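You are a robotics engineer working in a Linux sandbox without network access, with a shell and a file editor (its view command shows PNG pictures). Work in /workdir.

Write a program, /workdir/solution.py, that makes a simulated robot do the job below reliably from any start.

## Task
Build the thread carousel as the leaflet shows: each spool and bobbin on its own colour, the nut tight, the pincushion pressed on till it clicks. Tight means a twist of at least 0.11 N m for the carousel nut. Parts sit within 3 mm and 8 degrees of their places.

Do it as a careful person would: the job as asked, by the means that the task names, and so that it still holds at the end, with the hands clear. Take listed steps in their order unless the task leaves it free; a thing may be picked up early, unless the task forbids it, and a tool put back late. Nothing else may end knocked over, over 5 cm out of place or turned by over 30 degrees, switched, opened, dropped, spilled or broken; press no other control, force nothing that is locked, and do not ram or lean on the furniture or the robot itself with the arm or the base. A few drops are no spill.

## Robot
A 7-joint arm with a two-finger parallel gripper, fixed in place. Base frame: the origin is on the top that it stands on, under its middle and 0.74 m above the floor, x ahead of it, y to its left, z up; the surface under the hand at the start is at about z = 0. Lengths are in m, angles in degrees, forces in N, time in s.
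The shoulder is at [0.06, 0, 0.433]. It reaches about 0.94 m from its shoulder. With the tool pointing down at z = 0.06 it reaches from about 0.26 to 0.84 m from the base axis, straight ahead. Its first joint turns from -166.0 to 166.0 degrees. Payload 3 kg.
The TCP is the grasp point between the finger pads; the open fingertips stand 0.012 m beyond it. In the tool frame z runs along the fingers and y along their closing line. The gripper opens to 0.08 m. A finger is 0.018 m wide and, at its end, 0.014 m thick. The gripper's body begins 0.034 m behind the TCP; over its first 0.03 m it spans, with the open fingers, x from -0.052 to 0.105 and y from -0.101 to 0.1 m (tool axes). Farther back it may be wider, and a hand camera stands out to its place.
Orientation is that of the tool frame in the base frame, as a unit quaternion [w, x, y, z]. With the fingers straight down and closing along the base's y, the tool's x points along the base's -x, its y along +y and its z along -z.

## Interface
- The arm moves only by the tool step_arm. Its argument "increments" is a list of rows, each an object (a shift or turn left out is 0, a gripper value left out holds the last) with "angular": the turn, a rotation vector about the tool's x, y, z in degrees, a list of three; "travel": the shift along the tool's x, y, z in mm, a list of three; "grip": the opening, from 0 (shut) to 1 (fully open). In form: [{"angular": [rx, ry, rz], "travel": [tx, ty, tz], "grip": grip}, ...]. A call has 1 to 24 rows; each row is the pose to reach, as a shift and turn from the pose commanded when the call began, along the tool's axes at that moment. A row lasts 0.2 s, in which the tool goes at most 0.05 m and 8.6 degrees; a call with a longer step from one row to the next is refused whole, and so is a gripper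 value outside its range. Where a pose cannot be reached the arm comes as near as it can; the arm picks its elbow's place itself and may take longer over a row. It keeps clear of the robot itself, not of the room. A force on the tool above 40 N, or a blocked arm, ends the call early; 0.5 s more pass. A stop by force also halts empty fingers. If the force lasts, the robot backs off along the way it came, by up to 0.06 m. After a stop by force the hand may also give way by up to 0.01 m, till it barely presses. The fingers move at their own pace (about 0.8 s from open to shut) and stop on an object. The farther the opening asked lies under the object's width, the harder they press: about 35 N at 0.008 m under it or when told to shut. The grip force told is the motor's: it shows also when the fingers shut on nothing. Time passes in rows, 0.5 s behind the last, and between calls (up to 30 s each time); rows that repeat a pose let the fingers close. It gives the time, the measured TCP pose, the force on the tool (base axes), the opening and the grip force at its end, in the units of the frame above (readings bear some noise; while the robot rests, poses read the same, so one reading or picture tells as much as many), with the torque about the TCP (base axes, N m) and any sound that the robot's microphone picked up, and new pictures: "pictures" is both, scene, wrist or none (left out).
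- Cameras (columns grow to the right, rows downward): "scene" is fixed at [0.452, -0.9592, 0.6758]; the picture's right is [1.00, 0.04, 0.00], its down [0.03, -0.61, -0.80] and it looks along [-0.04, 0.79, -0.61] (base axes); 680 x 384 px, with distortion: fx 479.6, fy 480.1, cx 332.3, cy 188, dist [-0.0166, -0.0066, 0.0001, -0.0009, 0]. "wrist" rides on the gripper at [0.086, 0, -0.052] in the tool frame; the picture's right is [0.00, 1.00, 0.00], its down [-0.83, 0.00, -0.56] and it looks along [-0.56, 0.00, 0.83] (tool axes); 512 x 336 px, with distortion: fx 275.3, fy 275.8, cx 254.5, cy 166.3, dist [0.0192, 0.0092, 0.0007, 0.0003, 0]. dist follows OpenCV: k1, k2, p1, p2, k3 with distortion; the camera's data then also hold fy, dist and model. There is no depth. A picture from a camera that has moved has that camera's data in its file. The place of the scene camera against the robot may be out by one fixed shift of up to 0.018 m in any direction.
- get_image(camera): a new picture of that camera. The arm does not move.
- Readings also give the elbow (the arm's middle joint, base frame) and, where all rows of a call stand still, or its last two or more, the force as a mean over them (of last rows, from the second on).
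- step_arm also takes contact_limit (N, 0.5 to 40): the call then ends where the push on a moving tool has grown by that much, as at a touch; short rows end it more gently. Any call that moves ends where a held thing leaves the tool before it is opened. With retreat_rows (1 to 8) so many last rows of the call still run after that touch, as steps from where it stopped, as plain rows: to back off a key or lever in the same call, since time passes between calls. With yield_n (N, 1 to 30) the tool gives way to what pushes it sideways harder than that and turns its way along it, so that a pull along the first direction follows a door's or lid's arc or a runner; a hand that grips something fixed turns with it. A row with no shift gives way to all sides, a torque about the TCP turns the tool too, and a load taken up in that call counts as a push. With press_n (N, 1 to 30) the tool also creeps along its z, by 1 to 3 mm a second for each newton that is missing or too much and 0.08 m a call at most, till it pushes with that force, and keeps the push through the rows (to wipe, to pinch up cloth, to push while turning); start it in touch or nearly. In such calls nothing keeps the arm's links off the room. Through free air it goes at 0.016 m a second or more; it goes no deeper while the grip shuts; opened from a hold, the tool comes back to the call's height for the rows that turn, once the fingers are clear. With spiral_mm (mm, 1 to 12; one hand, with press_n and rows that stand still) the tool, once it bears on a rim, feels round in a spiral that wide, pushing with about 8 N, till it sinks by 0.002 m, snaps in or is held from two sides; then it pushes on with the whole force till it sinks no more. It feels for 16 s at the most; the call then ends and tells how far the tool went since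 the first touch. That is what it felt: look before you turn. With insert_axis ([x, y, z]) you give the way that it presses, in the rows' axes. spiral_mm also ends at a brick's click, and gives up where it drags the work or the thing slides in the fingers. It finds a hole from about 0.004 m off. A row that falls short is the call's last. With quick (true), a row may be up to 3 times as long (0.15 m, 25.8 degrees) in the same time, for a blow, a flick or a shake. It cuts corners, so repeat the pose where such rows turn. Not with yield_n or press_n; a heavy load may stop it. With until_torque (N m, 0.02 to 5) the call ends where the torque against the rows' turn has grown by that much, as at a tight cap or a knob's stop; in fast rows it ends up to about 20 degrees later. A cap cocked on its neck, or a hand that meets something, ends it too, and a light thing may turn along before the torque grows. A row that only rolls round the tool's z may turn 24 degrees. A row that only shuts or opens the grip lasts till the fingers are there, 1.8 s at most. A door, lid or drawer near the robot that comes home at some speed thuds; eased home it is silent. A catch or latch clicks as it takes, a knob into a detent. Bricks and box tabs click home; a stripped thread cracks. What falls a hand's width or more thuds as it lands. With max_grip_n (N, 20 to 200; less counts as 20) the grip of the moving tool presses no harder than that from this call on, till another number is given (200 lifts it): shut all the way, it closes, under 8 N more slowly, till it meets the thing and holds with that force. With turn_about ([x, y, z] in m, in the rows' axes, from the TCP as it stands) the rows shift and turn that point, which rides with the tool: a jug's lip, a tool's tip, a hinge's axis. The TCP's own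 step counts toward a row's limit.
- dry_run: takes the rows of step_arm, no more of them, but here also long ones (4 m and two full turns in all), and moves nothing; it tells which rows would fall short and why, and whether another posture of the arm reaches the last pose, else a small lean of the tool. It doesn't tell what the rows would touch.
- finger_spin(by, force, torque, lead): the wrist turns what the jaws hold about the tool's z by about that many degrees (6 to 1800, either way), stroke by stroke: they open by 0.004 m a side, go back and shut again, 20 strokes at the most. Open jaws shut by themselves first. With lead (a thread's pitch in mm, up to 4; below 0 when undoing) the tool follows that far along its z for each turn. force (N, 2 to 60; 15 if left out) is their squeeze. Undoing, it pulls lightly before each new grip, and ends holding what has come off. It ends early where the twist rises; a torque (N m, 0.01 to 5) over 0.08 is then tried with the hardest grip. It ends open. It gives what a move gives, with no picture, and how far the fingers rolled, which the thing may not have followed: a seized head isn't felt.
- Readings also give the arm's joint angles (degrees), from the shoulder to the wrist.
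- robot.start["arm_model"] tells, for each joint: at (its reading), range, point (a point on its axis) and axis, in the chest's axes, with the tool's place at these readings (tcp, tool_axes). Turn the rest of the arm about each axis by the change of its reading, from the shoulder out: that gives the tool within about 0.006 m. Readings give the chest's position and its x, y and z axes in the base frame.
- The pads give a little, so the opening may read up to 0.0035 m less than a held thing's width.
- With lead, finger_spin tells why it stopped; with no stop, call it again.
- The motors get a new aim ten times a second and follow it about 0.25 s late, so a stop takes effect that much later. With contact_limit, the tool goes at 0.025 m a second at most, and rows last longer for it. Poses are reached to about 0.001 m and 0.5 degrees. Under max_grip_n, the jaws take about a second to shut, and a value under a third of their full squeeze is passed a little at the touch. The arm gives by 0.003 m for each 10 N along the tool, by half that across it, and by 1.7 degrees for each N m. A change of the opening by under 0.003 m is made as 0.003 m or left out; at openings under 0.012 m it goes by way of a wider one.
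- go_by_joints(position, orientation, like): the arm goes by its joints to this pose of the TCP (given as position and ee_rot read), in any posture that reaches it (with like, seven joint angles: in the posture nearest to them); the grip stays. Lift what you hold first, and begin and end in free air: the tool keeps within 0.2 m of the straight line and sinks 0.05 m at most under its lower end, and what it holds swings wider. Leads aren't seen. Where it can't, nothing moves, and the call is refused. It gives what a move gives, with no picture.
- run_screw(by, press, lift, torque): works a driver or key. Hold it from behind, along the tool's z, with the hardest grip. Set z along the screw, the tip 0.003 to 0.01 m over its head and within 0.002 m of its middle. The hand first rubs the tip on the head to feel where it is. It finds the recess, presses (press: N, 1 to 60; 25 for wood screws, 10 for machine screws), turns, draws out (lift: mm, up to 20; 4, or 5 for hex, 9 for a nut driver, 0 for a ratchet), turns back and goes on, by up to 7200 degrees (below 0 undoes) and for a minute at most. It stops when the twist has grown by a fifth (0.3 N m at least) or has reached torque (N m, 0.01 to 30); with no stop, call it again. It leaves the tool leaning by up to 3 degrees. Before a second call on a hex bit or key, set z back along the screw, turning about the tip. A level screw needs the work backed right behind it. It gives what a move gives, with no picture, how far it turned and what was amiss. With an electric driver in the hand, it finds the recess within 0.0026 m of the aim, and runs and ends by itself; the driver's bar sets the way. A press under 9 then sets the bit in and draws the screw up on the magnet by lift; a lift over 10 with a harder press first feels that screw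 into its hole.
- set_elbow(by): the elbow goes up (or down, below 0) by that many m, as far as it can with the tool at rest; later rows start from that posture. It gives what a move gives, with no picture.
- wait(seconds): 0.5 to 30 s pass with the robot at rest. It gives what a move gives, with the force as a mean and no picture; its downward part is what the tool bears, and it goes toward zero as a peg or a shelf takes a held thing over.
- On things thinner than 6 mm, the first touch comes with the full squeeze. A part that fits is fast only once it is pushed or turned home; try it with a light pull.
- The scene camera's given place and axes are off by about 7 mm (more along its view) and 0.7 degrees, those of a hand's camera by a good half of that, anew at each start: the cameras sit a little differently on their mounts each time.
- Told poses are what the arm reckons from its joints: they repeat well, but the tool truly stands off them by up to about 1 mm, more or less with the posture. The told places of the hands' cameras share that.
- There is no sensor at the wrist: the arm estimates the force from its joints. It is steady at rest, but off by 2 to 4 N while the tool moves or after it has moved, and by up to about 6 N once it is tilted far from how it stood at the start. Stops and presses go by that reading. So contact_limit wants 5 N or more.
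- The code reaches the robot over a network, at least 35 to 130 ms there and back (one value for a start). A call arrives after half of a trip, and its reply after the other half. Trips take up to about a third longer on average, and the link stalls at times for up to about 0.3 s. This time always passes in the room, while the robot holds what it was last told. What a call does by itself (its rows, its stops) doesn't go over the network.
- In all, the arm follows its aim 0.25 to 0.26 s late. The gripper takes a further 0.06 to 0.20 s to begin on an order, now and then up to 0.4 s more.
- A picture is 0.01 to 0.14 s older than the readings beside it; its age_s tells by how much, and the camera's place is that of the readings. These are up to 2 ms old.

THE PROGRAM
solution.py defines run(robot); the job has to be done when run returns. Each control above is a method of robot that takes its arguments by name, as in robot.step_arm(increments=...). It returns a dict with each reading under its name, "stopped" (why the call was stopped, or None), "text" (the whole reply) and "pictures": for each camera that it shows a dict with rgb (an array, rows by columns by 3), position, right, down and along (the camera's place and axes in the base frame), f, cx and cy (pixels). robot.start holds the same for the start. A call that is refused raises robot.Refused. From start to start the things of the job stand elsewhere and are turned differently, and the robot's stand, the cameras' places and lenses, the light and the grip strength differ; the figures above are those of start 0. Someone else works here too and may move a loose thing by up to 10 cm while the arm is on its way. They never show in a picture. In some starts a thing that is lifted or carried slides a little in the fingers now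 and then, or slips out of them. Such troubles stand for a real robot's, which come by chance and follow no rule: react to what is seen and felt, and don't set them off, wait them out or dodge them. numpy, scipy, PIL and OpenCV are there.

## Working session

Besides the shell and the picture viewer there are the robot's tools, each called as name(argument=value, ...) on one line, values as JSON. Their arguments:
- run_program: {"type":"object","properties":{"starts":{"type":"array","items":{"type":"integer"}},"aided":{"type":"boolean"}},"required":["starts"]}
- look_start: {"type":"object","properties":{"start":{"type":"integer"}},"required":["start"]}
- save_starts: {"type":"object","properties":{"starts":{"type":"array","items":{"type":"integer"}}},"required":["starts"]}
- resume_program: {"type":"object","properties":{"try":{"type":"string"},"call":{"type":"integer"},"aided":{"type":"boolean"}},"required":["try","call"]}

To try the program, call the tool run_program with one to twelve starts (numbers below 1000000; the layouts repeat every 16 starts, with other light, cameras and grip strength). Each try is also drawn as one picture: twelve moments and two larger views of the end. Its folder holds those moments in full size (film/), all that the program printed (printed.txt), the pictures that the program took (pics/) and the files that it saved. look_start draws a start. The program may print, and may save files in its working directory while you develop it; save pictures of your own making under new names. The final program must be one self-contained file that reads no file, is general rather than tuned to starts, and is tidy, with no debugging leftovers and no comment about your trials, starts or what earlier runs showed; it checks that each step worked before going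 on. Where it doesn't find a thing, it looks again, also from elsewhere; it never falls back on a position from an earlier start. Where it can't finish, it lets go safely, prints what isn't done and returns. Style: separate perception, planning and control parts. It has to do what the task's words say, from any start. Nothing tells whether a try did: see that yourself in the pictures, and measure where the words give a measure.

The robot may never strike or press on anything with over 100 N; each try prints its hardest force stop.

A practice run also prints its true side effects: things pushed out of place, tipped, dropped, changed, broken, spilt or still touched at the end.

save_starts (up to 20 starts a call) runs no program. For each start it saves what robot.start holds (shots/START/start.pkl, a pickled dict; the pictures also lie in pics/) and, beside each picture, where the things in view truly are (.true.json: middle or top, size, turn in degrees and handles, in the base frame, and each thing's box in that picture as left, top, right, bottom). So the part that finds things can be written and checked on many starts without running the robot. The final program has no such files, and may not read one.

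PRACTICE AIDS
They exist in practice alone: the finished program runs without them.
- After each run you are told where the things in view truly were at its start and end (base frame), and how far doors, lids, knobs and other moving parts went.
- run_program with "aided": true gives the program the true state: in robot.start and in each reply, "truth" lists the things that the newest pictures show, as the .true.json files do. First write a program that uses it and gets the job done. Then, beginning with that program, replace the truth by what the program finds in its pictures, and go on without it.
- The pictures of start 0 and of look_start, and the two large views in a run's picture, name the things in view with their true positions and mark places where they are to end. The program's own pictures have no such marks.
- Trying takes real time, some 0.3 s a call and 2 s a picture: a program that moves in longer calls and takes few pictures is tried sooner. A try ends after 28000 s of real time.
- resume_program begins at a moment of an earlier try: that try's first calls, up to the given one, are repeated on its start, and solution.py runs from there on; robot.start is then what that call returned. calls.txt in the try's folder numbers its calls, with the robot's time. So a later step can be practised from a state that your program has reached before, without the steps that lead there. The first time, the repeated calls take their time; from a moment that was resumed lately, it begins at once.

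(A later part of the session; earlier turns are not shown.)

```bash
cd /workdir && cat src/25_fit.py src/30_board.py src/40_kin.py
```

```text
# =============================================================================
# Perception: fitting a part's model to edges
# =============================================================================

def hidden_by(drums, points, eye):
    """Which points a row of drums hides from the eye, all in the drums' frame."""
    way = eye - points
    offset = points[:, None, :2] - drums[:, :2]
    a = (way[:, :2] ** 2).sum(1)[:, None] + 1e-12
    b = (offset * way[:, None, :2]).sum(2)
    square = b * b - a * ((offset ** 2).sum(2) - (drums[:, 2] - 0.25 * MM) ** 2)
    root = np.sqrt(np.maximum(square, 0))
    rise = np.where(np.abs(way[:, 2:]) < 1e-9, 1e-9, way[:, 2:])
    low, high = ((drums[:, k] + pad - points[:, 2:]) / rise for k, pad in ((3, 1e-4), (4, -1e-4)))
    enter = np.maximum(np.maximum((-b - root) / a, np.minimum(low, high)), 0)
    leave = np.minimum(np.minimum((-b + root) / a, np.maximum(low, high)), 1)
    return ((square > 0) & (leave > enter)).any(1)


def hidden_by_box(box, points, eye):
    way = eye - points
    way = np.where(np.abs(way) < 1e-9, 1e-9, way)
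    low, high = (box[::2] - points) / way, (box[1::2] - points) / way
    return np.minimum(low, high).max(1).clip(0.003) < np.maximum(low, high).min(1).clip(None, 1)


def in_front(view, shape, pose, others):
    """Those of the other things, parts or boxes, that may hide some of this one."""
    eye = view.pose.p
    way = unit(pose.p - eye)
    found = [other for other in others if not isinstance(other[0], Shape)]
    for other, other_pose in (other for other in others if isinstance(other[0], Shape)):
        along = np.clip((other_pose.p - eye) @ way, 0, norm(pose.p - eye) + shape.reach)
        if norm(other_pose.p - eye - along * way) < shape.reach + other.reach:
            found.append((other, other_pose))
    return found


def unhidden(view, points, others):
    eye = view.pose.p
    seen = view.pose.local(points)[:, 2] > 0.02
    for other, pose in others:
        if isinstance(other, Shape):
            seen &= ~hidden_by(other.outer, pose.local(points), pose.local(eye))
        else:
            seen &= ~hidden_by_box(other, pose.local(points), pose.local(eye))
    return seen


@dataclass
class Outline:
    """Samples along a model's visible edges in one picture."""
    points: np.ndarray
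    pixels: np.ndarray
    normals: np.ndarray
    weights: np.ndarray
    pieces: np.ndarray
    share: float


def outline(shape, pose, view, others=(), spacing=2.0):
    eye = pose.local(view.pose.p)
    runs = []
    for index, piece in enumerate(shape.bodies + shape.spots):
        if isinstance(piece, Spot) and unit(eye - [*piece.at, piece.height])[2] * piece.facing < 0.2:
            continue
        pixels = view.project(pose.world(piece.points)).astype(np.float32)
        hull = cv2.convexHull(pixels, returnPoints=False)[:, 0]
        hull = np.append(hull, hull[0])
        sides = np.diff(pixels[hull], axis=0)
        lengths = np.hypot(*sides.T) + 1e-6
        ends = np.cumsum(lengths)
        count = int(np.clip(ends[-1] / spacing, 6, 300))
        at = (np.arange(count) + 0.5) * ends[-1] / count
        side = np.searchsorted(ends, at)
        rest = ((ends[side] - at) / lengths[side])[:, None]
        runs.append((piece.points[hull[side]] * rest + piece.points[hull[side + 1]] * (1 - rest),
                     sides[side][:, ::-1] * [1, -1] / lengths[side, None],
                     np.full(count, piece.weight), np.full(count, index)))
    points, normals, weights, pieces = (np.concatenate(column) for column in zip(*runs))
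    own = ~hidden_by(shape.inner, points, eye)
    points = pose.world(points)
    pixels = view.project(points)
    keep = own & unhidden(view, points, others)
    keep &= view.shows(pixels + 2 * normals) & view.shows(pixels - 2 * normals)
    return Outline(points[keep], pixels[keep], normals[keep], weights[keep], pieces[keep],
                   keep.sum() / max(own.sum(), 1))


def find_edges(view, edge, spread):
    """For each sample, how far along its normal the likeliest edge lies, and how strong it is."""
    steps = np.arange(-int(2.5 * spread + 2), int(2.5 * spread + 2) + 0.1, 0.5)
    pixels = edge.pixels[:, None] + steps[:, None] * edge.normals[:, None]
    profile = view.sample(view.channels(), pixels)
    slope = np.linalg.norm(profile[:, 2:] - profile[:, :-2], axis=2) * view.shows(pixels)[:, 1:-1]
    middle, steps = slope[:, 1:-1], steps[2:-2]
    peaks = (middle >= slope[:, :-2]) & (middle > slope[:, 2:])
    merit = np.sqrt(middle) * peaks * np.exp(-0.5 * (steps / spread) ** 2)
    best, row = merit.argmax(1), np.arange(len(merit))
    before, top, after = (slope[row, best + k] for k in range(3))
    fine = 0.25 * np.clip((before - after) / np.minimum(before - 2 * top + after, -1e-9), -2, 2)
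    return steps[best] + fine, top * (merit[row, best] > 0)


def edge_equations(shape, pose, view, others, spread):
    """Offsets in pixels, their weights, and how they follow the part's and the camera's motion."""
    edge = outline(shape, pose, view, others)
    if len(edge.points) < 8:
        return np.zeros(0), np.zeros(0), np.zeros((0, 12))
    offsets, strengths = find_edges(view, edge, spread)
    camera = view.pose
    q = camera.local(edge.points)
    scaled = edge.normals * view.f / q[:, 2:]
    slope = np.column_stack([scaled, -(scaled * q[:, :2]).sum(1) / q[:, 2]])
    turned = slope @ camera.R.T
    jacobian = np.hstack([turned, cross(edge.points - pose.p, turned), -slope, -cross(q, slope)])
    weights = edge.weights * strengths ** 2 / (strengths ** 2 + 0.03 ** 2)
    return offsets, weights / (1 + (2 * offsets / spread) ** 2), jacobian


def fit(shape, pose, views, others=(), spreads=(3, 2.5, 2, 1.5, 1.2, 1.2), slack=(5, 5, 5, 20, 20, 20),
        prior=None, frame=np.eye(3), calibrate=False):
    """Refines a pose. It is drawn to the prior, with a slack in mm and degrees on the frame's axes."""
    prior = prior or pose
    near = [in_front(view, shape, pose, others) for view in views]
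    loose = np.concatenate([np.multiply(slack[:3], MM), np.radians(slack[3:]), [0.005] * 3, [0.01] * 3])
    axes = block_diag(frame, frame, np.eye(6))
    stiffness = axes @ np.diag(4 / loose ** 2) @ axes.T
    camera = views[0].camera
    size = 12 if calibrate else 6
    for spread in spreads:
        offsets, weights, jacobian = (np.concatenate(column) for column in zip(
            *[edge_equations(shape, pose, view, front, spread) for view, front in zip(views, near)]))
        tilt = rotation_vector(swing(prior.axis, pose.axis))
        astray = np.concatenate([pose.p - prior.p, tilt, camera.mount.p, rotation_vector(camera.mount.R)])
        if not shape.pegs:
            jacobian[:, 3:6] -= np.outer(jacobian[:, 3:6] @ pose.axis, pose.axis)
        normal = jacobian.T @ (jacobian * weights[:, None]) + stiffness
        pull = jacobian.T @ (weights * offsets) - stiffness @ astray
        step = np.linalg.solve(normal[:size, :size], pull[:size])
        pose = Pose(pose.p + step[:3], rotation(step[3:6]) @ pose.R)
        if calibrate:
            camera.mount = camera.mount @ Pose(step[6:9], rotation(step[9:]))
    return pose

# =============================================================================
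# Perception: the mat and the leaflet
# =============================================================================

def brightest_colour(view):
    """The tint of the pale surfaces that fill most of a wide view."""
    pixels = view.smooth[view.open > 0][::7]
    pale = pixels[(pixels.max(1) < 0.97) & (pixels.min(1) > 0.7 * pixels.max(1))]
    pale = pale[pale.sum(1) >= np.median(pale.sum(1))]
    return np.median(pale / pale.mean(1, keepdims=True), axis=0)


def mat_likeness(view):
    """1 where a pixel looks like the grey-green mat, -1 where it looks like the pale table."""
    rgb = cv2.GaussianBlur(view.smooth, (0, 0), 1.0) / view.camera.white + 0.02
    green, blue = np.log(rgb[..., 1] / rgb[..., 0]), np.log(rgb[..., 1] / rgb[..., 2])
    light = rgb.mean(2)
    mat = (green > 0.05) & (blue > -0.1) & (blue < 0.35) & (light > 0.15)
    table = (np.abs(green) < 0.05) & (np.abs(blue) < 0.12) & (light > 0.4)
    return (mat.astype(np.float32) - table) * view.open


def on_plane(view, image, points):
    """The image as it lies on a grid of points, zero where the view does not reach."""
    pixels = view.project(points)
    return view.sample(image, pixels) * (view.shows(pixels) & (view.pose.local(points)[..., 2] > 0.05))


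def locate_mat(views, near, span, turns, cell):
    """The mat's pose, up to half a turn, within span of the pose near and at one of the turns."""
    length, width = np.rint(2 * MAT[[1, 3]] / cell / 2).astype(int) * 2
    border = 2 * int(np.ceil(0.012 / cell))
    x, y = np.meshgrid(*(np.arange(-n, n) * cell + cell / 2
                         for n in (int((span + 0.4) / cell), int((span + 0.2) / cell))))
    images = [mat_likeness(view) for view in views]
    best = (-np.inf, None)
    for angle in turns:
        frame = near @ Pose(np.zeros(3), turn(UP, angle))
        grid = frame.world(np.dstack([x, y, np.full_like(x, MAT[5])]))
        votes = sum(on_plane(view, image, grid) for view, image in zip(views, images))
        votes = np.clip(votes, -1, 1).astype(np.float32)
        inside, wider = (cv2.boxFilter(votes, -1, (length + k, width + k), normalize=False,
                                       borderType=cv2.BORDER_CONSTANT) for k in (0, border))
        merit = (2 * inside - wider) / (length * width)
        at = np.unravel_index(merit.argmax(), merit.shape)
        if merit[at] > best[0]:
            best = (merit[at], frame @ Pose(np.array([x[at] - cell / 2, y[at] - cell / 2, 0.0])))
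    return best[1] if best[0] > 0.25 else None


def leaflet_pose(mat, along=0.0, back=0.0, twist=0.0):
    return mat @ Pose(LEAFLET_PLACE + [along, back, 0], turn(UP, twist) @ turn([1, 0, 0], LEAFLET_LEAN))


def ink(view, width, blur):
    """How much darker each pixel is than the paper within about this many pixels."""
    light = view.smooth.min(2)
    paper = cv2.morphologyEx(light, cv2.MORPH_CLOSE, np.ones((width, width)))
    depth = np.minimum((paper - light) / (paper + 0.05), 0.08 if width < 10 else 0.6) * view.open
    return cv2.GaussianBlur(depth.astype(np.float32), (0, 0), blur)


def locate_leaflet(views, mat):
    """Matches the darkest drawings on the sheet, then the grid that frames its twelve panels."""
    x, y = (c.ravel() for c in np.meshgrid(np.arange(-195, 200, 10), np.arange(15, 270, 10)))
    drawn = np.max([np.clip(0.5 + (r - np.hypot(x - u, y - v)) / 10, 0, 1) for u, v, r in DRAWINGS], axis=0)
    drawings = (np.column_stack([x, y, 0 * x]) * MM, drawn - 1.3 * drawn.mean())
    lines = [(x, y, 1, 0) for x in range(-200, 201, 100) for y in range(20, 270, 14)]
    lines += [(x, y, 0, 1) for x in range(-190, 200, 20) for y in (10, 97, 184, 271)]
    on, across = (np.pad(np.array(lines)[:, k:k + 2], ((0, 0), (0, 1))) for k in (0, 2))
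    grid = (np.vstack([on, on + 4 * across, on - 4 * across]) * MM, np.repeat([1, -0.5, -0.5], len(on)))
    best = np.zeros(3)
    for (probes, weights), width, blur, spans, counts in (
            (drawings, 61, 2.0, (0.16, 0.05, 8), (33, 11, 5)), (drawings, 61, 1.0, (0.009, 0.009, 3), (7, 7, 7)),
            (grid, 5, 0.8, (0.004, 0.004, 1), (7, 7, 5))):
        images = [ink(view, width, blur) for view in views]
        along, back, twists = (middle + span * np.linspace(-1, 1, count)
                               for middle, span, count in zip(best, spans, counts))
        shifts = np.array([(a, b) for a in along for b in back])
        found = []
        for twist in twists:
            points = leaflet_pose(mat, twist=twist).world(probes) + (shifts @ mat.R[:, :2].T)[:, None]
            merit = sum(on_plane(view, image, points) for view, image in zip(views, images)) @ weights
            found.append((merit.max(), *shifts[merit.argmax()], twist))
        best = np.array(max(found)[1:])
    return leaflet_pose(mat, *best)

# =============================================================================
# Planning: the arm's joints
# =============================================================================

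def cross(a, b):
    return a[..., [1, 2, 0]] * b[..., [2, 0, 1]] - a[..., [2, 0, 1]] * b[..., [1, 2, 0]]


class Kinematics:
    """Forward and inverse kinematics of many postures at once, angles in radians."""

    STIFFNESS = np.array([0.3, 0.05, 1.0, 0.05, 0.4, 0.1, 0.03])
    LIMIT_MARGIN = np.radians([8, 5, 8, 4, 8, 5, 8])

    def __init__(self, start):
        model = start["arm_model"]
        chest = Pose(np.array(start["chest position"]), np.array(start["chest axes"]).T)
        self.zero = np.radians(model["at"])
        self.low, self.high = np.radians(model["range"]).T + np.outer([1, -1], self.LIMIT_MARGIN)
        self.points = chest.world(model["point"])
        self.axes = unit(model["axis"]) @ chest.R.T
        self.tool = chest @ Pose(np.array(model["tcp"]), np.array(model["tool_axes"]).T)
        self.spin = np.array([np.cross(np.eye(3), axis) for axis in self.axes])

    def forward(self, q):
        """Joint points, joint axes, tool positions and tool axes for each row of q."""
        q = np.atleast_2d(q) - self.zero
        sin, cos = np.sin(q)[..., None, None], np.cos(q)[..., None, None]
        turns = np.eye(3) + sin * self.spin + (1 - cos) * (self.spin @ self.spin)
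        R, t = np.tile(np.eye(3), (len(q), 1, 1)), np.zeros((len(q), 3))
        points, axes = np.empty((2, len(q), 7, 3))
        for j in range(7):
            points[:, j], axes[:, j] = R @ self.points[j] + t, R @ self.axes[j]
            R = R @ turns[:, j]
            t = points[:, j] - R @ self.points[j]
        return points, axes, R @ self.tool.p + t, R @ self.tool.R

    def converge(self, q, p, R, liked=None, steps=30):
        """Moves postures q to the tool poses; with liked, the spare freedom leans to that posture."""
        q = np.array(q)
        give = 1 / self.STIFFNESS if liked is not None else np.ones(7)
        for step in range(steps + 1):
            points, axes, at, frame = self.forward(q)
            miss = np.hstack([p - at, 0.3 * Rotation.from_matrix(
                R @ frame.transpose(0, 2, 1)).as_rotvec()])
            size = np.linalg.norm(miss, axis=1)
            if step == steps or (liked is None and size.max() < 2e-4):
                break
            J = np.concatenate([cross(axes, at[:, None] - points), 0.3 * axes], 2).transpose(0, 2, 1)
            drift = np.zeros_like(q)
            if liked is not None and step < steps - 6:
                tight = np.maximum(self.low + 0.3 - q, 0) - np.maximum(q - self.high + 0.3, 0)
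                drift = 0.3 * (liked - q) + 1.0 * tight * give
                drift /= np.maximum(1, np.abs(drift).max(1, keepdims=True) / 0.3)
            free = (J * (give * np.where((q <= self.low) | (q >= self.high), 0.02, 1))[:, None])
            damping = (1e-4 + 0.1 * size ** 2)[:, None, None] * np.eye(6)
            pull = np.linalg.solve(free @ J.transpose(0, 2, 1) + damping,
                                   miss[..., None] - J @ drift[..., None])
            change = drift + (free.transpose(0, 2, 1) @ pull)[..., 0]
            change /= np.maximum(1, np.abs(change).max(1, keepdims=True) / 0.5)
            q = np.clip(q + change, self.low, self.high)
        return q, size < 1e-3

    def solve(self, poses):
        """An elbow-up posture for each pose and its cost, which is infinite where none exists."""
        p, R = np.array([t.p for t in poses]), np.array([t.R for t in poses])
        wrist = p - 0.2 * R[:, :, 2] - self.points[0]
        bearing = np.arctan2(wrist[:, 1], wrist[:, 0])
        roll = bearing - np.arctan2(-R[:, 0, 1], R[:, 1, 1])
        middle = (self.low[6] + self.high[6]) / 2
        liked = np.tile(np.radians([0.0, 30, 0, 115, 0, 35, 0]), (len(poses), 1))
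        liked[:, 0] = bearing
        liked[:, 6] = (roll - middle + np.pi) % (2 * np.pi) - np.pi + middle
        q, reached = self.converge(liked, p, R, liked)
        tight = np.maximum(self.low + 0.25 - q, 0) + np.maximum(q - self.high + 0.25, 0)
        stretched = np.maximum(np.radians(45) - q[:, 3], 0)
        cost = (0.5 * (q - liked) ** 2 @ self.STIFFNESS + 16 * (tight ** 2).sum(1)
                + 5 * stretched ** 2)
        return q, np.where(reached, cost, np.inf)

    def follow(self, q, poses):
        """The postures along a path of tool poses, or None where the arm cannot follow it."""
        postures = []
        for pose in poses:
            found, reached = self.converge(q[None], pose.p[None], pose.R[None], steps=12)
            if not reached[0]:
                return None
            q = found[0]
            postures.append(q)
        return np.array(postures)

    def links(self, q):
        """Balls (x, y, z, radius) that cover the forearm and the wrist in each posture."""
        points, axes, at, frame = self.forward(q)
        elbow, wrist, side = points[:, 3], points[:, 4], axes[:, 5]
        balls = [(elbow + share * (wrist - elbow), 0.08) for share in (0, 0.25, 0.5, 0.75)]
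        balls += [(wrist + offset * side, 0.062) for offset in (-0.06, 0, 0.06)]
        balls += [(at - back * frame[:, :, 2], 0.052) for back in (0.14, 0.18, 0.22, 0.26)]
        return np.stack([np.column_stack([c, np.full(len(c), r)]) for c, r in balls], 1)
```

```bash
cd /workdir && cat src/35_find.py
```

```text
# =============================================================================
# Perception: finding parts by their colours
# =============================================================================

# Hue and its half width in degrees, then the ranges of saturation and of brightness.
PAINTS = {
    "red": (0, 8, 0.30, 1, 0, 2), "orange": (21, 5, 0.33, 1, 0, 2), "yellow": (51, 8, 0.29, 1, 0, 2),
    "green": (128, 20, 0.16, 1, 0, 2), "blue": (-133, 12, 0.18, 1, 0, 2),
    "purple": (-80, 20, 0.13, 1, 0, 2), "wood": (44, 17, 0.07, 0.22, 0.3, 2),
    "brass": (44, 8, 0.16, 0.31, 0.2, 2), "teal": (182, 18, 0.055, 0.15, 0, 0.6),
    "brown": (19, 9, 0.11, 0.33, 0, 0.6), "white": (30, 60, 0, 0.055, 0.45, 2),
}
LEADING_PAINT = {"foot": "teal", "ring": "brass", "tier": "wood", "dish": "white", "nut": "brown",
                 "pincushion": "red"}


def leading_paint(name):
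    return LEADING_PAINT.get(name.split()[-1], name.split()[0])


def hues(view):
    """Hue, saturation and brightness of each pixel, with the camera's tint taken out."""
    if "hues" not in view.cache:
        r, g, b = np.moveaxis(view.smooth / view.camera.white, 2, 0)
        u, v = r - (g + b) / 2, 0.866 * (g - b)
        view.cache["hues"] = (np.degrees(np.arctan2(v, u)), np.hypot(u, v) / (r + g + b + 0.06),
                              np.maximum(np.maximum(r, g), b))
    return view.cache["hues"]


def busyness(view):
    """0 on plain surfaces and straight edges, 1 where edges run several ways, as on a small part."""
    if "busy" not in view.cache:
        light = np.log(view.smooth.mean(2) + 0.15)
        dx, dy = (cv2.Sobel(light, cv2.CV_32F, *order, scale=1 / 8) for order in ((1, 0), (0, 1)))
        blur = 0.005 * view.f[0] / max(view.pose.p[2], 0.1)
        a, b, c = (cv2.GaussianBlur(m, (0, 0), blur) for m in (dx * dx, dx * dy, dy * dy))
        weaker = np.sqrt(np.maximum((a + c) / 2 - np.hypot((a - c) / 2, b), 0))
        view.cache["busy"] = np.clip((weaker - 0.005) / 0.008, 0, 1)
    return view.cache["busy"]


def likeness(view, paint):
    """1 where a pixel has this paint, -1 where it has not, 0 where it is too dark to tell."""
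    if paint not in PAINTS:
        return np.zeros(view.open.shape, np.float32)
    if paint not in view.cache:
        hue, saturation, value = hues(view)
        middle, half, weak, strong, dark, bright = PAINTS[paint]
        off_hue = (np.abs(wrap(hue - middle)) - half) / (0.4 * half + 2)
        if paint == "white":
            off_hue = np.minimum(off_hue, (saturation - 0.015) / 0.01)
        off = np.max([off_hue, (weak - saturation) / (0.4 * weak + 0.01), (saturation - strong) / 0.06,
                      (dark - value) / 0.15, (value - bright) / 0.15], axis=0)
        share = np.clip(1 - off, 0, 1)
        if paint == "white":
            share *= busyness(view)
        if paint in ("brass", "wood"):
            glare = np.clip((view.smooth[..., :2].min(2) - 0.9) / 0.05, 0, 1) * busyness(view)
            share = np.maximum(share, 0.8 * glare)
        view.cache[paint] = ((2 * share - 1) * np.clip((value - 0.05) / 0.1, 0, 1)).astype(np.float32)
    return view.cache[paint]


def unexplained(view, world, *without):
    """1 for the pixels that show neither the leaflet, the robot nor a part already placed."""
    mask = view.open.copy()
    view.fill(mask, world.leaflet.world(corners(LEAFLET)), 0)
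    for box in ROBOT_BODY:
        view.fill(mask, corners(box), 0)
    for shape, pose in world.others(*without):
        for body in shape.bodies:
            view.fill(mask, pose.world(body.points), 0)
    return cv2.erode(mask, np.ones((3, 3), np.uint8)).astype(np.float32)


def paint_scores(shape, p, R, views, masks, others=()):
    """For many poses, the area whose colours agree less the area that does not, and the area seen."""
    skin = shape.skin
    points = p[:, None] + skin.points @ R.transpose(0, 2, 1)
    agreeing, seen = np.zeros((2, len(p)))
    for view, mask in zip(views, masks):
        toward = np.einsum("hi,hij->hj", unit(view.pose.p - p), R)
        areas = np.maximum(toward @ skin.areas.T, 0) * min(1.0, 0.35 / norm(view.pose.p - p[0]))
        at = np.clip(np.rint(view.project(points)).astype(int), 0, view.size - 1)
        at = at[..., 1] * view.size[0] + at[..., 0]
        areas *= mask.ravel()[at] * unhidden(view, points.reshape(-1, 3), in_front(
            view, shape, Pose(p[0]), others)).reshape(at.shape)
        for paint in set(skin.materials) & set(PAINTS):
            own = skin.materials == paint
            agreeing += (areas[:, own] * likeness(view, paint).ravel()[at[:, own]]).sum(1)
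            seen += areas[:, own].sum(1)
    return agreeing / shape.reach ** 2, seen / shape.reach ** 2


def edge_score(shape, pose, views, others):
    """The share of the model's outline that lies on edges in the pictures."""
    found = total = 0.0
    for view in views:
        edge = outline(shape, pose, view, in_front(view, shape, pose, others))
        if len(edge.points) >= 8:
            offsets, strengths = find_edges(view, edge, 1.5)
            found += edge.weights @ (np.exp(-(offsets / 1.2) ** 2) * np.minimum(strengths / 0.04, 1))
            total += edge.weights.sum()
    return found / (total + 10)


def attitudes(shape):
    """The ways in which a part may lie, and how unusual each is."""
    if shape.pegs:
        return np.array([turn(UP, a) for a in range(0, 360, 15)]), np.zeros(24)
    tilts = [(0, 1, 0.0), (18, 6, 0.06), (38, 10, 0.08), (64, 12, 0.12), (90, 24, 0.03)]
    if shape.radius > 0.04:
        tilts = tilts[:1]
    elif shape is SHAPES["nut"]:
        tilts += [(134, 12, 0.03)]
    found = [(turn(level(a), tilt), oddness) for tilt, count, oddness in tilts
             for a in np.arange(count) * 360 / count if not (shape.reversible and tilt == 90 and a >= 180)]
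    return np.array([R for R, _ in found]), np.array([oddness for _, oddness in found])


def resting_height(world, shape, p, R):
    """How high the middle of the part lies when it touches the ground, for many poses."""
    rim = shape.points[::4] @ R.transpose(0, 2, 1)
    return (world.ground(p[:, None] + rim) - rim[..., 2]).max(1)


def settled(world, shape, pose):
    """The pose squarely standing or lying on the ground that is near this one, if any is."""
    tilt = angle_between(pose.axis, UP)
    if 25 < tilt < 70 or 110 < tilt < 160:
        return None
    axis = unit(pose.axis * [1, 1, 0]) if 70 <= tilt <= 110 else UP * np.sign(pose.axis[2])
    R = swing(pose.axis, axis) @ pose.R
    rise = -(shape.points @ R[2]).min()
    grounds = world.ground(pose.p + circle((0, 0), 0.003, 0.0, 6))
    return Pose(np.array([*pose.p[:2], rise + grounds[np.abs(grounds + rise - pose.p[2]).argmin()]]), R)


def leaning(world, shape, pose):
    """The pose of a standing part that has tipped off an edge of the mat or the rack, if it would."""
    R = np.array([turn(axis, angle) for axis in world.mat.R.T[:2] for angle in range(-42, 43, 2)])
    R = R @ swing(pose.axis, UP) @ pose.R
    heights = resting_height(world, shape, np.tile(pose.p, (len(R), 1)), R)
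    best = heights.argmin()
    return Pose(np.array([*pose.p[:2], heights[best]]), R[best]) if R[best, 2, 2] < 0.9999 else None


@dataclass
class Sighting:
    """A pose with the shares of its colours and edges that agree, and how much of it was seen."""
    pose: Pose
    paint: float = 0.0
    edges: float = 0.0
    seen: float = 0.0
    square: bool = False

    @property
    def merit(self):
        return (self.paint + 3 * self.edges + 0.2 * self.square) * self.seen / (self.seen + 0.3)

    @property
    def sure(self):
        return self.paint > 0.0 and self.paint + 2 * self.edges > 1.3 and self.seen > 0.4


def best_of(sightings):
    return max(sightings, key=lambda sighting: sighting.merit, default=None)


class Finder:
    """Looks for one part in some views, among the other parts of the world."""

    def __init__(self, world, name, views, aloft=False):
        """A part that is aloft, in the hand or on the carousel, may show in front of the others."""
        self.world, self.name, self.shape = world, name, SHAPES[name]
        self.views, self.others = views, world.screens(name)
        self.masks = [view.open if aloft else unexplained(view, world, name) for view in views]

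    def best_views(self, pose, count=5):
        """The views that show most of the part from nearest, with their masks."""
        points = pose.world(self.shape.skin.points[::5])
        worth = [(view.shows(view.project(points)) & (view.pose.local(points)[:, 2] > 0.03)).mean() ** 2
                 / norm(view.pose.p - pose.p) for view in self.views]
        chosen = [k for k in np.argsort(worth)[::-1][:count] if worth[k] > 0.1]
        return [self.views[k] for k in chosen], [self.masks[k] for k in chosen]

    def judge(self, pose, square=False):
        views, masks = self.best_views(pose)
        agreeing, seen = paint_scores(self.shape, pose.p[None], pose.R[None], views, masks, self.others)
        return Sighting(pose, agreeing[0] / (seen[0] + 1e-6),
                        edge_score(self.shape, pose, views, self.others), seen[0], square)

    def fitted(self, pose, slack, frame=np.eye(3), rough=3 * MM):
        """Fits the edges, which may at first be off by about rough."""
        views, _ = self.best_views(pose)
        if not views:
            return pose
        first = max(2.0, rough * views[0].f[0] / norm(views[0].pose.p - pose.p))
        spreads = np.geomspace(first, 1.2, 6 + int(first / 3))
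        return fit(self.shape, pose, views, self.others, spreads, slack, frame=frame)

    def refine(self, guess):
        """Fits the part freely and as squarely at rest, and takes what suits the pictures better."""
        free = self.fitted(guess, (5, 5, 5, 20, 20, 20))
        found = [self.judge(free)]
        for pose in (settled(self.world, self.shape, guess), settled(self.world, self.shape, free)):
            if pose and not any(norm(pose.p - s.pose.p) < 1.5 * MM and s.square for s in found):
                pose = self.fitted(pose, (5, 5, 0.15, 0.02, 0.02, 20))
                rest = resting_height(self.world, self.shape, pose.p[None], pose.R[None])[0]
                found.append(self.judge(pose, square=abs(rest - pose.p[2]) < 2 * MM))
        tipped = free.axis[2] > 0.7 and leaning(self.world, self.shape, free)
        if tipped:
            found.append(self.judge(self.fitted(tipped, (5, 5, 2, 5, 5, 20))))
        best = best_of(found)
        if self.shape.reversible and best.pose.axis[2] < 0:
            best.pose = best.pose @ Pose(np.zeros(3), turn([1, 0, 0], 180))
        return best

    def places(self, middle, half_sizes, count):
        """Points of a rectangle round the pose middle where the part's leading paint gathers."""
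        cell, height = 0.004, min(self.shape.height / 2, 0.008) + MAT[5]
        x, y = np.meshgrid(*(np.arange(-half, half, cell) for half in half_sizes))
        grid = middle.world(np.dstack([x, y, 0 * x]))
        grid[..., 2] = height
        blur = 0.45 * self.shape.radius / cell
        votes, seen = np.zeros((2, *x.shape), np.float32)
        for view, mask in zip(self.views, self.masks):
            paint = np.maximum(likeness(view, leading_paint(self.name)), 0)
            votes += on_plane(view, paint * mask, grid)
            seen += on_plane(view, mask, grid)
        votes = cv2.GaussianBlur(votes, (0, 0), blur) / (cv2.GaussianBlur(seen, (0, 0), blur) + 0.5)
        peaks = (votes >= cv2.dilate(votes, np.ones((5, 5)))) & (votes > max(0.03, 0.3 * votes.max()))
        return grid[peaks][np.argsort(-votes[peaks])[:count]]

    def guesses(self, place, count):
        """The poses near a place whose colours agree best, in unlike attitudes."""
        views, masks = self.best_views(Pose(place), 4)
        axes, oddness = attitudes(self.shape)
        p = np.tile(place, (len(axes), 1))
        ring = np.vstack([np.zeros(3), circle((0, 0), 1.0, 0.0, 7)])
        R = np.repeat(axes, len(ring), axis=0)
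        for step in np.geomspace(0.004 + 0.4 * self.shape.radius, 0.0015, 5 + int(self.shape.radius / 0.02)):
            tried = (p[:, None] + step * ring).reshape(-1, 3)
            tried[:, 2] = resting_height(self.world, self.shape, tried, R)
            scores = paint_scores(self.shape, tried, R, views, masks)[0].reshape(len(axes), -1)
            p = tried.reshape(len(axes), -1, 3)[np.arange(len(axes)), scores.argmax(1)]
        scores = scores.max(1) - oddness * np.abs(scores).max()
        chosen = []
        for k in np.argsort(-scores):
            if scores[k] > 0 and all(angle_between(axes[k, :, 2], pose.axis) > 24 for pose in chosen):
                chosen.append(Pose(p[k], axes[k]))
        return chosen[:count]

    def improve(self, sighting):
        """Where the edges agree poorly, starts afresh from other attitudes on the same spot."""
        if sighting is None or sighting.edges > 0.72 or sighting.paint < -0.2:
            return sighting
        pose = sighting.pose
        if self.shape.radius > 0.04:
            sole = Pose(self.shape.height / 2 * UP)
            stand = (pose @ sole.inverse()).p
            starts = [Pose(stand, R @ swing(pose.axis, UP) @ pose.R) @ sole for R in [np.eye(3)] + [
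                turn(level(a), tilt) for tilt in (3, 6.5) for a in range(0, 360, 45)]]
        else:
            R = attitudes(self.shape)[0]
            heights = resting_height(self.world, self.shape, np.tile(pose.p, (len(R), 1)), R)
            starts = [Pose(np.array([*pose.p[:2], (z + pose.p[2]) / 2]), axes) for z, axes in zip(heights, R)]
        views, _ = self.best_views(pose, 3)
        spread = max(2.0, 2 * MM * views[0].f[0] / norm(views[0].pose.p - pose.p)) if views else 0
        tried = [fit(self.shape, start, views, self.others, (spread, spread, 2)) for start in starts if views]
        tried.sort(key=lambda p: -edge_score(self.shape, p, views, self.others))
        return best_of([sighting] + [self.refine(start) for start in tried[:3]])

    def search(self, middle, half_sizes):
        """The best sighting within a rectangle round the pose middle, or None."""
        guesses = [self.guesses(place, 3) for place in self.places(middle, half_sizes, 4)]
        firsts = [(self.refine(poses[0]), poses[1:]) for poses in guesses if poses]
        least = 0.7 * max((first.merit for first, _ in firsts), default=0)
        return self.improve(best_of([first for first, _ in firsts] + [
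            self.refine(pose) for first, rest in firsts if first.merit >= least for pose in rest]))
```

```bash
cd /workdir && cat src/45_world.py
```

```text
# =============================================================================
# Planning: room for the hand
# =============================================================================

class World:
    """What is believed to stand where: the mat, the leaflet and the pose of each part."""

    def __init__(self):
        self.mat = None
        self.leaflet = None
        self.parts = {}
        self.built = []

    def ground(self, points):
        x, y, _ = np.moveaxis(self.mat.local(points), -1, 0)
        return np.max([box[5] * ((box[0] <= x) & (x <= box[1]) & (box[2] <= y) & (y <= box[3]))
                       for box in (RACK, MAT)], axis=0)

    def seat(self, name):
        """Where the part belongs on the carousel, and how far the post or peg rises above that."""
        carrier, half = CARRIERS[name], SHAPES[name].height / 2
        shape, pose = SHAPES[carrier], self.parts[carrier]
        if carrier != "foot":
            return pose @ Pose(shape.pegs[name.split()[0]] + half * UP), shape.peg_length
        rise = SHAPES["nut"].height - KNOB_TOP if name == "pincushion" else shape.height - STACK[name]
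        return pose @ Pose((STACK[name] + half - shape.height / 2) * UP), rise

    def put(self, name, pose):
        """Records a part's pose; whatever is built onto it goes along."""
        if name in self.built:
            change = pose @ self.parts[name].inverse()
            for rider in self.riders(name):
                self.parts[rider] = change @ self.parts[rider]
        self.parts[name] = pose

    def riders(self, name):
        return [n for n in self.built if n != name and name in (CARRIERS[n], "foot")]

    def loose(self):
        return [name for name in self.parts if name not in self.built]

    def without(self, *names):
        world = copy(self)
        world.parts = {n: pose for n, pose in self.parts.items() if n not in names}
        world.built = [n for n in self.built if n not in names]
        return world

    def ahead(self, name):
        """The world as it will be when this part's turn has come."""
        world = self.without()
        for earlier in ORDER[1:ORDER.index(name)]:
            if earlier not in world.built:
                world.parts[earlier] = world.seat(earlier)[0]
                world.built.append(earlier)
        return world

    def others(self, *names):
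        return [(SHAPES[n], pose) for n, pose in self.parts.items() if n not in names]

    def screens(self, *names):
        """Everything that may hide the named parts."""
        return self.others(*names) + [(MAT, self.mat), (RACK, self.mat), (LEAFLET, self.leaflet)]

    def floor(self):
        solids = Solids()
        solids.add_box(Pose(np.zeros(3)), np.array([-3, 3, -3, 3, -1, 0]), 0)
        solids.add_box(self.mat, MAT, 0)
        return solids

    def things(self, *without):
        solids = Solids()
        for box in [RACK, *RACK_PINS]:
            solids.add_box(self.mat, box, 0)
        solids.add_box(self.mat, WALL, 20 * MM)
        solids.add_box(self.leaflet, LEAFLET, 6 * MM)
        for box in ROBOT_BODY:
            solids.add_box(Pose(np.zeros(3)), box, 2 * MM, robot=True)
        for shape, pose in self.others(*without):
            solids.add_part(shape, pose, 0.5 * MM)
        return solids

    def obstacles(self, *without):
        solids = self.things(*without)
        solids.rows += self.floor().rows
        return solids


class Solids:
    """Boxes and drums, each with the berth that it is to be given."""

    def __init__(self):
        self.rows = []
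        self.table = None

    def add_box(self, pose, box, berth, robot=False):
        low, high = box[::2], box[1::2]
        self.rows.append((pose.world((low + high) / 2), pose.R, (high - low) / 2, False, berth, robot))

    def add_part(self, shape, pose, berth):
        for x, y, radius, low, high in shape.outer:
            half = np.array([radius, 1.0, (high - low) / 2])
            self.rows.append((pose.world([x, y, (low + high) / 2]), pose.R, half, True, berth, False))

    def distance(self, points, index):
        """From points (n, k, 3) to the solids index (n): the gaps (n, k) beyond the berth."""
        if self.table is None:
            self.table = [np.array(column) for column in zip(*self.rows)]
        centre, R, half, is_drum, berth, _ = (column[index] for column in self.table)
        q = np.abs((points - centre[:, None]) @ R)
        q[is_drum, :, 0] = np.hypot(q[is_drum, :, 0], q[is_drum, :, 1])
        q -= half[:, None]
        outside = np.maximum(q, 0)
        return (np.sqrt(np.einsum("nki,nki->nk", outside, outside))
                + np.minimum(q.max(2), 0) - berth[:, None])

    def point_gaps(self, points):
        index = np.arange(len(self.rows))
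        return self.distance(np.tile(points, (len(index), 1, 1)), index).min(0)

    def link_gap(self, balls):
        """The least gap for each posture, given as balls (postures, k, 4)."""
        index = np.array([i for i, row in enumerate(self.rows) if not row[5]])
        flat = balls.reshape(-1, 4)
        gaps = self.distance(np.tile(flat[:, :3], (len(index), 1, 1)), index) - flat[:, 3]
        return gaps.min(0).reshape(balls.shape[:2]).min(1)

    def gap(self, cells, poses, enough=0.012):
        """The least gap between a moving body and the solids, for each of its poses."""
        p, R = np.array([t.p for t in poses]), np.array([t.R for t in poses])
        index = np.arange(len(self.rows))
        near = self.distance(np.tile(p, (len(index), 1, 1)), index) < cells.reach + enough
        solid, pose = np.nonzero(near)
        centres = p[:, None] + cells.centres @ R.transpose(0, 2, 1)
        rough = self.distance(centres[pose], solid) - cells.radii - cells.berths
        pair, cell = np.nonzero(rough < enough)
        least = np.full(len(poses), enough)
        np.minimum.at(least, pose[pair], rough[pair, cell] + 2 * cells.radii[cell])
        worth = rough[pair, cell] < least[pose[pair]]
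        worth &= least[pose[pair]] > -0.004
        solid, pose, cell = solid[pair[worth]], pose[pair[worth]], cell[worth]
        if len(cell):
            points = p[pose][:, None] + cells.points[cell] @ R[pose].transpose(0, 2, 1)
            np.minimum.at(least, pose, self.distance(points, solid).min(1) - cells.berths[cell])
        return least


class Cells:
    """A moving body as small bunches of points, each bunch with a berth of its own."""

    LATTICE = np.array([[x, y, z] for x in range(4) for y in range(4) for z in range(4)
                        if {x, y, z} & {0, 3}]) / 3

    def __init__(self, bunches):
        self.points = np.array([points for points, _ in bunches])
        self.berths = np.array([berth for _, berth in bunches])
        self.centres = self.points.mean(1)
        self.radii = np.linalg.norm(self.points - self.centres[:, None], axis=2).max(1)
        self.reach = (np.linalg.norm(self.centres, axis=1) + self.radii + self.berths).max()

    @classmethod
    def of_box(cls, box, size, berth, pose=Pose(np.zeros(3))):
        span = box[1::2] - box[::2]
        count = np.ceil(span / size).astype(int)
        return [(pose.world(box[::2] + (np.array(cell) + cls.LATTICE) * span / count), berth)
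                for cell in np.ndindex(*count)]

    @classmethod
    def of_part(cls, shape, pose, berth):
        points = []
        for x, y, radius, low, high in shape.outer:
            rings = [(radius, z) for z in np.linspace(low, high, int((high - low) / 0.006) + 2)]
            rings += [(r, z) for r in np.arange(0.003, radius, 0.006) for z in (low, high)]
            points += [circle((x, y), r, z, int(r / 0.0008) + 6) for r, z in rings]
        bunches, pending = [], [pose.world(np.vstack(points))]
        while pending:
            group = pending.pop()
            if len(group) <= len(cls.LATTICE):
                bunches.append((np.resize(group, cls.LATTICE.shape), berth))
            else:
                pending += np.array_split(group[group[:, np.ptp(group, axis=0).argmax()].argsort()], 2)
        return bunches


HAND_BUNCHES = (Cells.of_box(CAMERA_CASE, 0.02, 3 * MM, CAMERA)
                + [bunch for k, box in enumerate(HAND)
                   for bunch in Cells.of_box(box, 0.021 if k < 3 else 0.028, 3 * MM)])


def hand_cells(opening, held=None):
    """The hand with its fingers this far apart, and the held part as (shape, pose in the tool)."""
    bunches = [bunch for box in finger_boxes(opening) for bunch in Cells.of_box(box, 0.0145, 1 * MM)]
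    return Cells(HAND_BUNCHES + bunches + (Cells.of_part(*held, 0.0) if held else []))


def line(start, end, step=0.008, degrees=6.0):
    """Poses along the straight way from start to end, without the start."""
    spin = np.degrees(norm(rotation_vector(start.R.T @ end.R)))
    count = max(1, int(np.ceil(max(norm(end.p - start.p) / step, spin / degrees))))
    return [start.toward(end, (k + 1) / count) for k in range(count)]


class Router:
    """Finds ways through free air, as postures that the joints pass through in straight lines."""

    BERTH = 0.015

    def __init__(self, kinematics, world):
        self.kinematics, self.world = kinematics, world

    def tool_poses(self, postures):
        _, _, at, frames = self.kinematics.forward(postures)
        return [Pose(p, R) for p, R in zip(at, frames)]

    def gaps(self, postures, cells, solids):
        return np.minimum(solids.gap(cells, self.tool_poses(postures), self.BERTH),
                          solids.link_gap(self.kinematics.links(postures)))

    def is_clear(self, a, b, cells, solids):
        """Near its ends a way may be as tight as the ends themselves."""
        count = int(np.abs(b - a) @ [0.7, 0.7, 0.4, 0.5, 0.25, 0.25, 0.12] / 0.025) + 3
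        gaps = self.gaps(np.linspace(a, b, count), cells, solids)
        k = np.arange(count)
        asked = np.minimum(gaps[0] + 0.003 * k, gaps[-1] + 0.003 * k[::-1]) - 0.001
        return bool((gaps >= np.minimum(asked, self.BERTH - 1e-6)).all())

    def way_out(self, pose, posture, cells, solids):
        """The nearest pose with room all round that a straight move reaches, and its posture."""
        for direction in (UP, unit(UP - pose.axis), -pose.axis):
            poses = [pose.moved(far * direction) for far in np.arange(0, 0.18, 0.01)]
            gaps = solids.gap(cells, poses, self.BERTH)
            free = np.argmax(gaps > self.BERTH - 1e-6)
            if free and gaps[:free].min() > min(gaps[0], 0.003) - 0.001:
                path = self.kinematics.follow(posture, line(pose, poses[free], 0.03))
                if path is not None:
                    return poses[free], path[-1]
        return pose, posture

    def raised(self, posture):
        """Postures above this one, with the hand drawn toward the middle of its reach."""
        pose = self.tool_poses(posture)[0]
        bearing, radius = level(heading(pose.p)), norm(pose.p[:2])
        found = []
        for lift, pull in ((0.05, 0), (0.11, 0), (0.18, 0), (0.06, 0.3), (0.14, 0.5), (0.24, 0.7)):
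            goal = pose.moved(lift * UP + pull * (0.5 - radius) * bearing)
            path = self.kinematics.follow(posture, line(pose, goal, 0.06))
            if path is not None:
                found.append(path[-1])
        return found

    def route(self, start, goal, cells, solids):
        """The postures to pass after start, the last being goal; None if no way is found."""
        if self.is_clear(start, goal, cells, solids):
            return [goal]
        nodes = [start, goal, *self.raised(start), *self.raised(goal)]
        for share in (0.0, 0.5, 1.0):
            between = start + share * (goal - start)
            nodes.append(np.array([between[0], -0.1, 0, 2.2, 0, 0.9, between[6]]))
        nodes = [q for q, gap in zip(nodes, self.gaps(np.array(nodes), cells, solids))
                 if gap > self.BERTH - 1e-6 or q is start or q is goal]
        length = np.array([[0.3 + norm((a - b) * [1, 1, 1, 1, 0.5, 0.5, 0.2]) for a in nodes]
                           for b in nodes])
        tested = set()
        while True:
            cost, before = dijkstra(np.where(np.isinf(length), 0, length), indices=0,
                                    return_predecessors=True)
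            if np.isinf(cost[1]):
                return None
            order = [1]
            while order[0] != 0:
                order.insert(0, before[order[0]])
            for i, j in zip(order[:-1], order[1:]):
                if (i, j) not in tested and not self.is_clear(nodes[i], nodes[j], cells, solids):
                    length[i, j] = length[j, i] = np.inf
                    break
                tested.add((i, j))
            else:
                return [nodes[i] for i in order[1:]]

    def hops(self, start, goal):
        """Splits a move till the tool stays near the straight line in each piece."""
        at = np.array([t.p for t in self.tool_poses(np.linspace(start, goal, 7))])
        if np.linalg.norm(at - np.linspace(at[0], at[-1], 7), axis=1).max() < 0.045:
            return [goal]
        middle = (start + goal) / 2
        return self.hops(start, middle) + self.hops(middle, goal)
```

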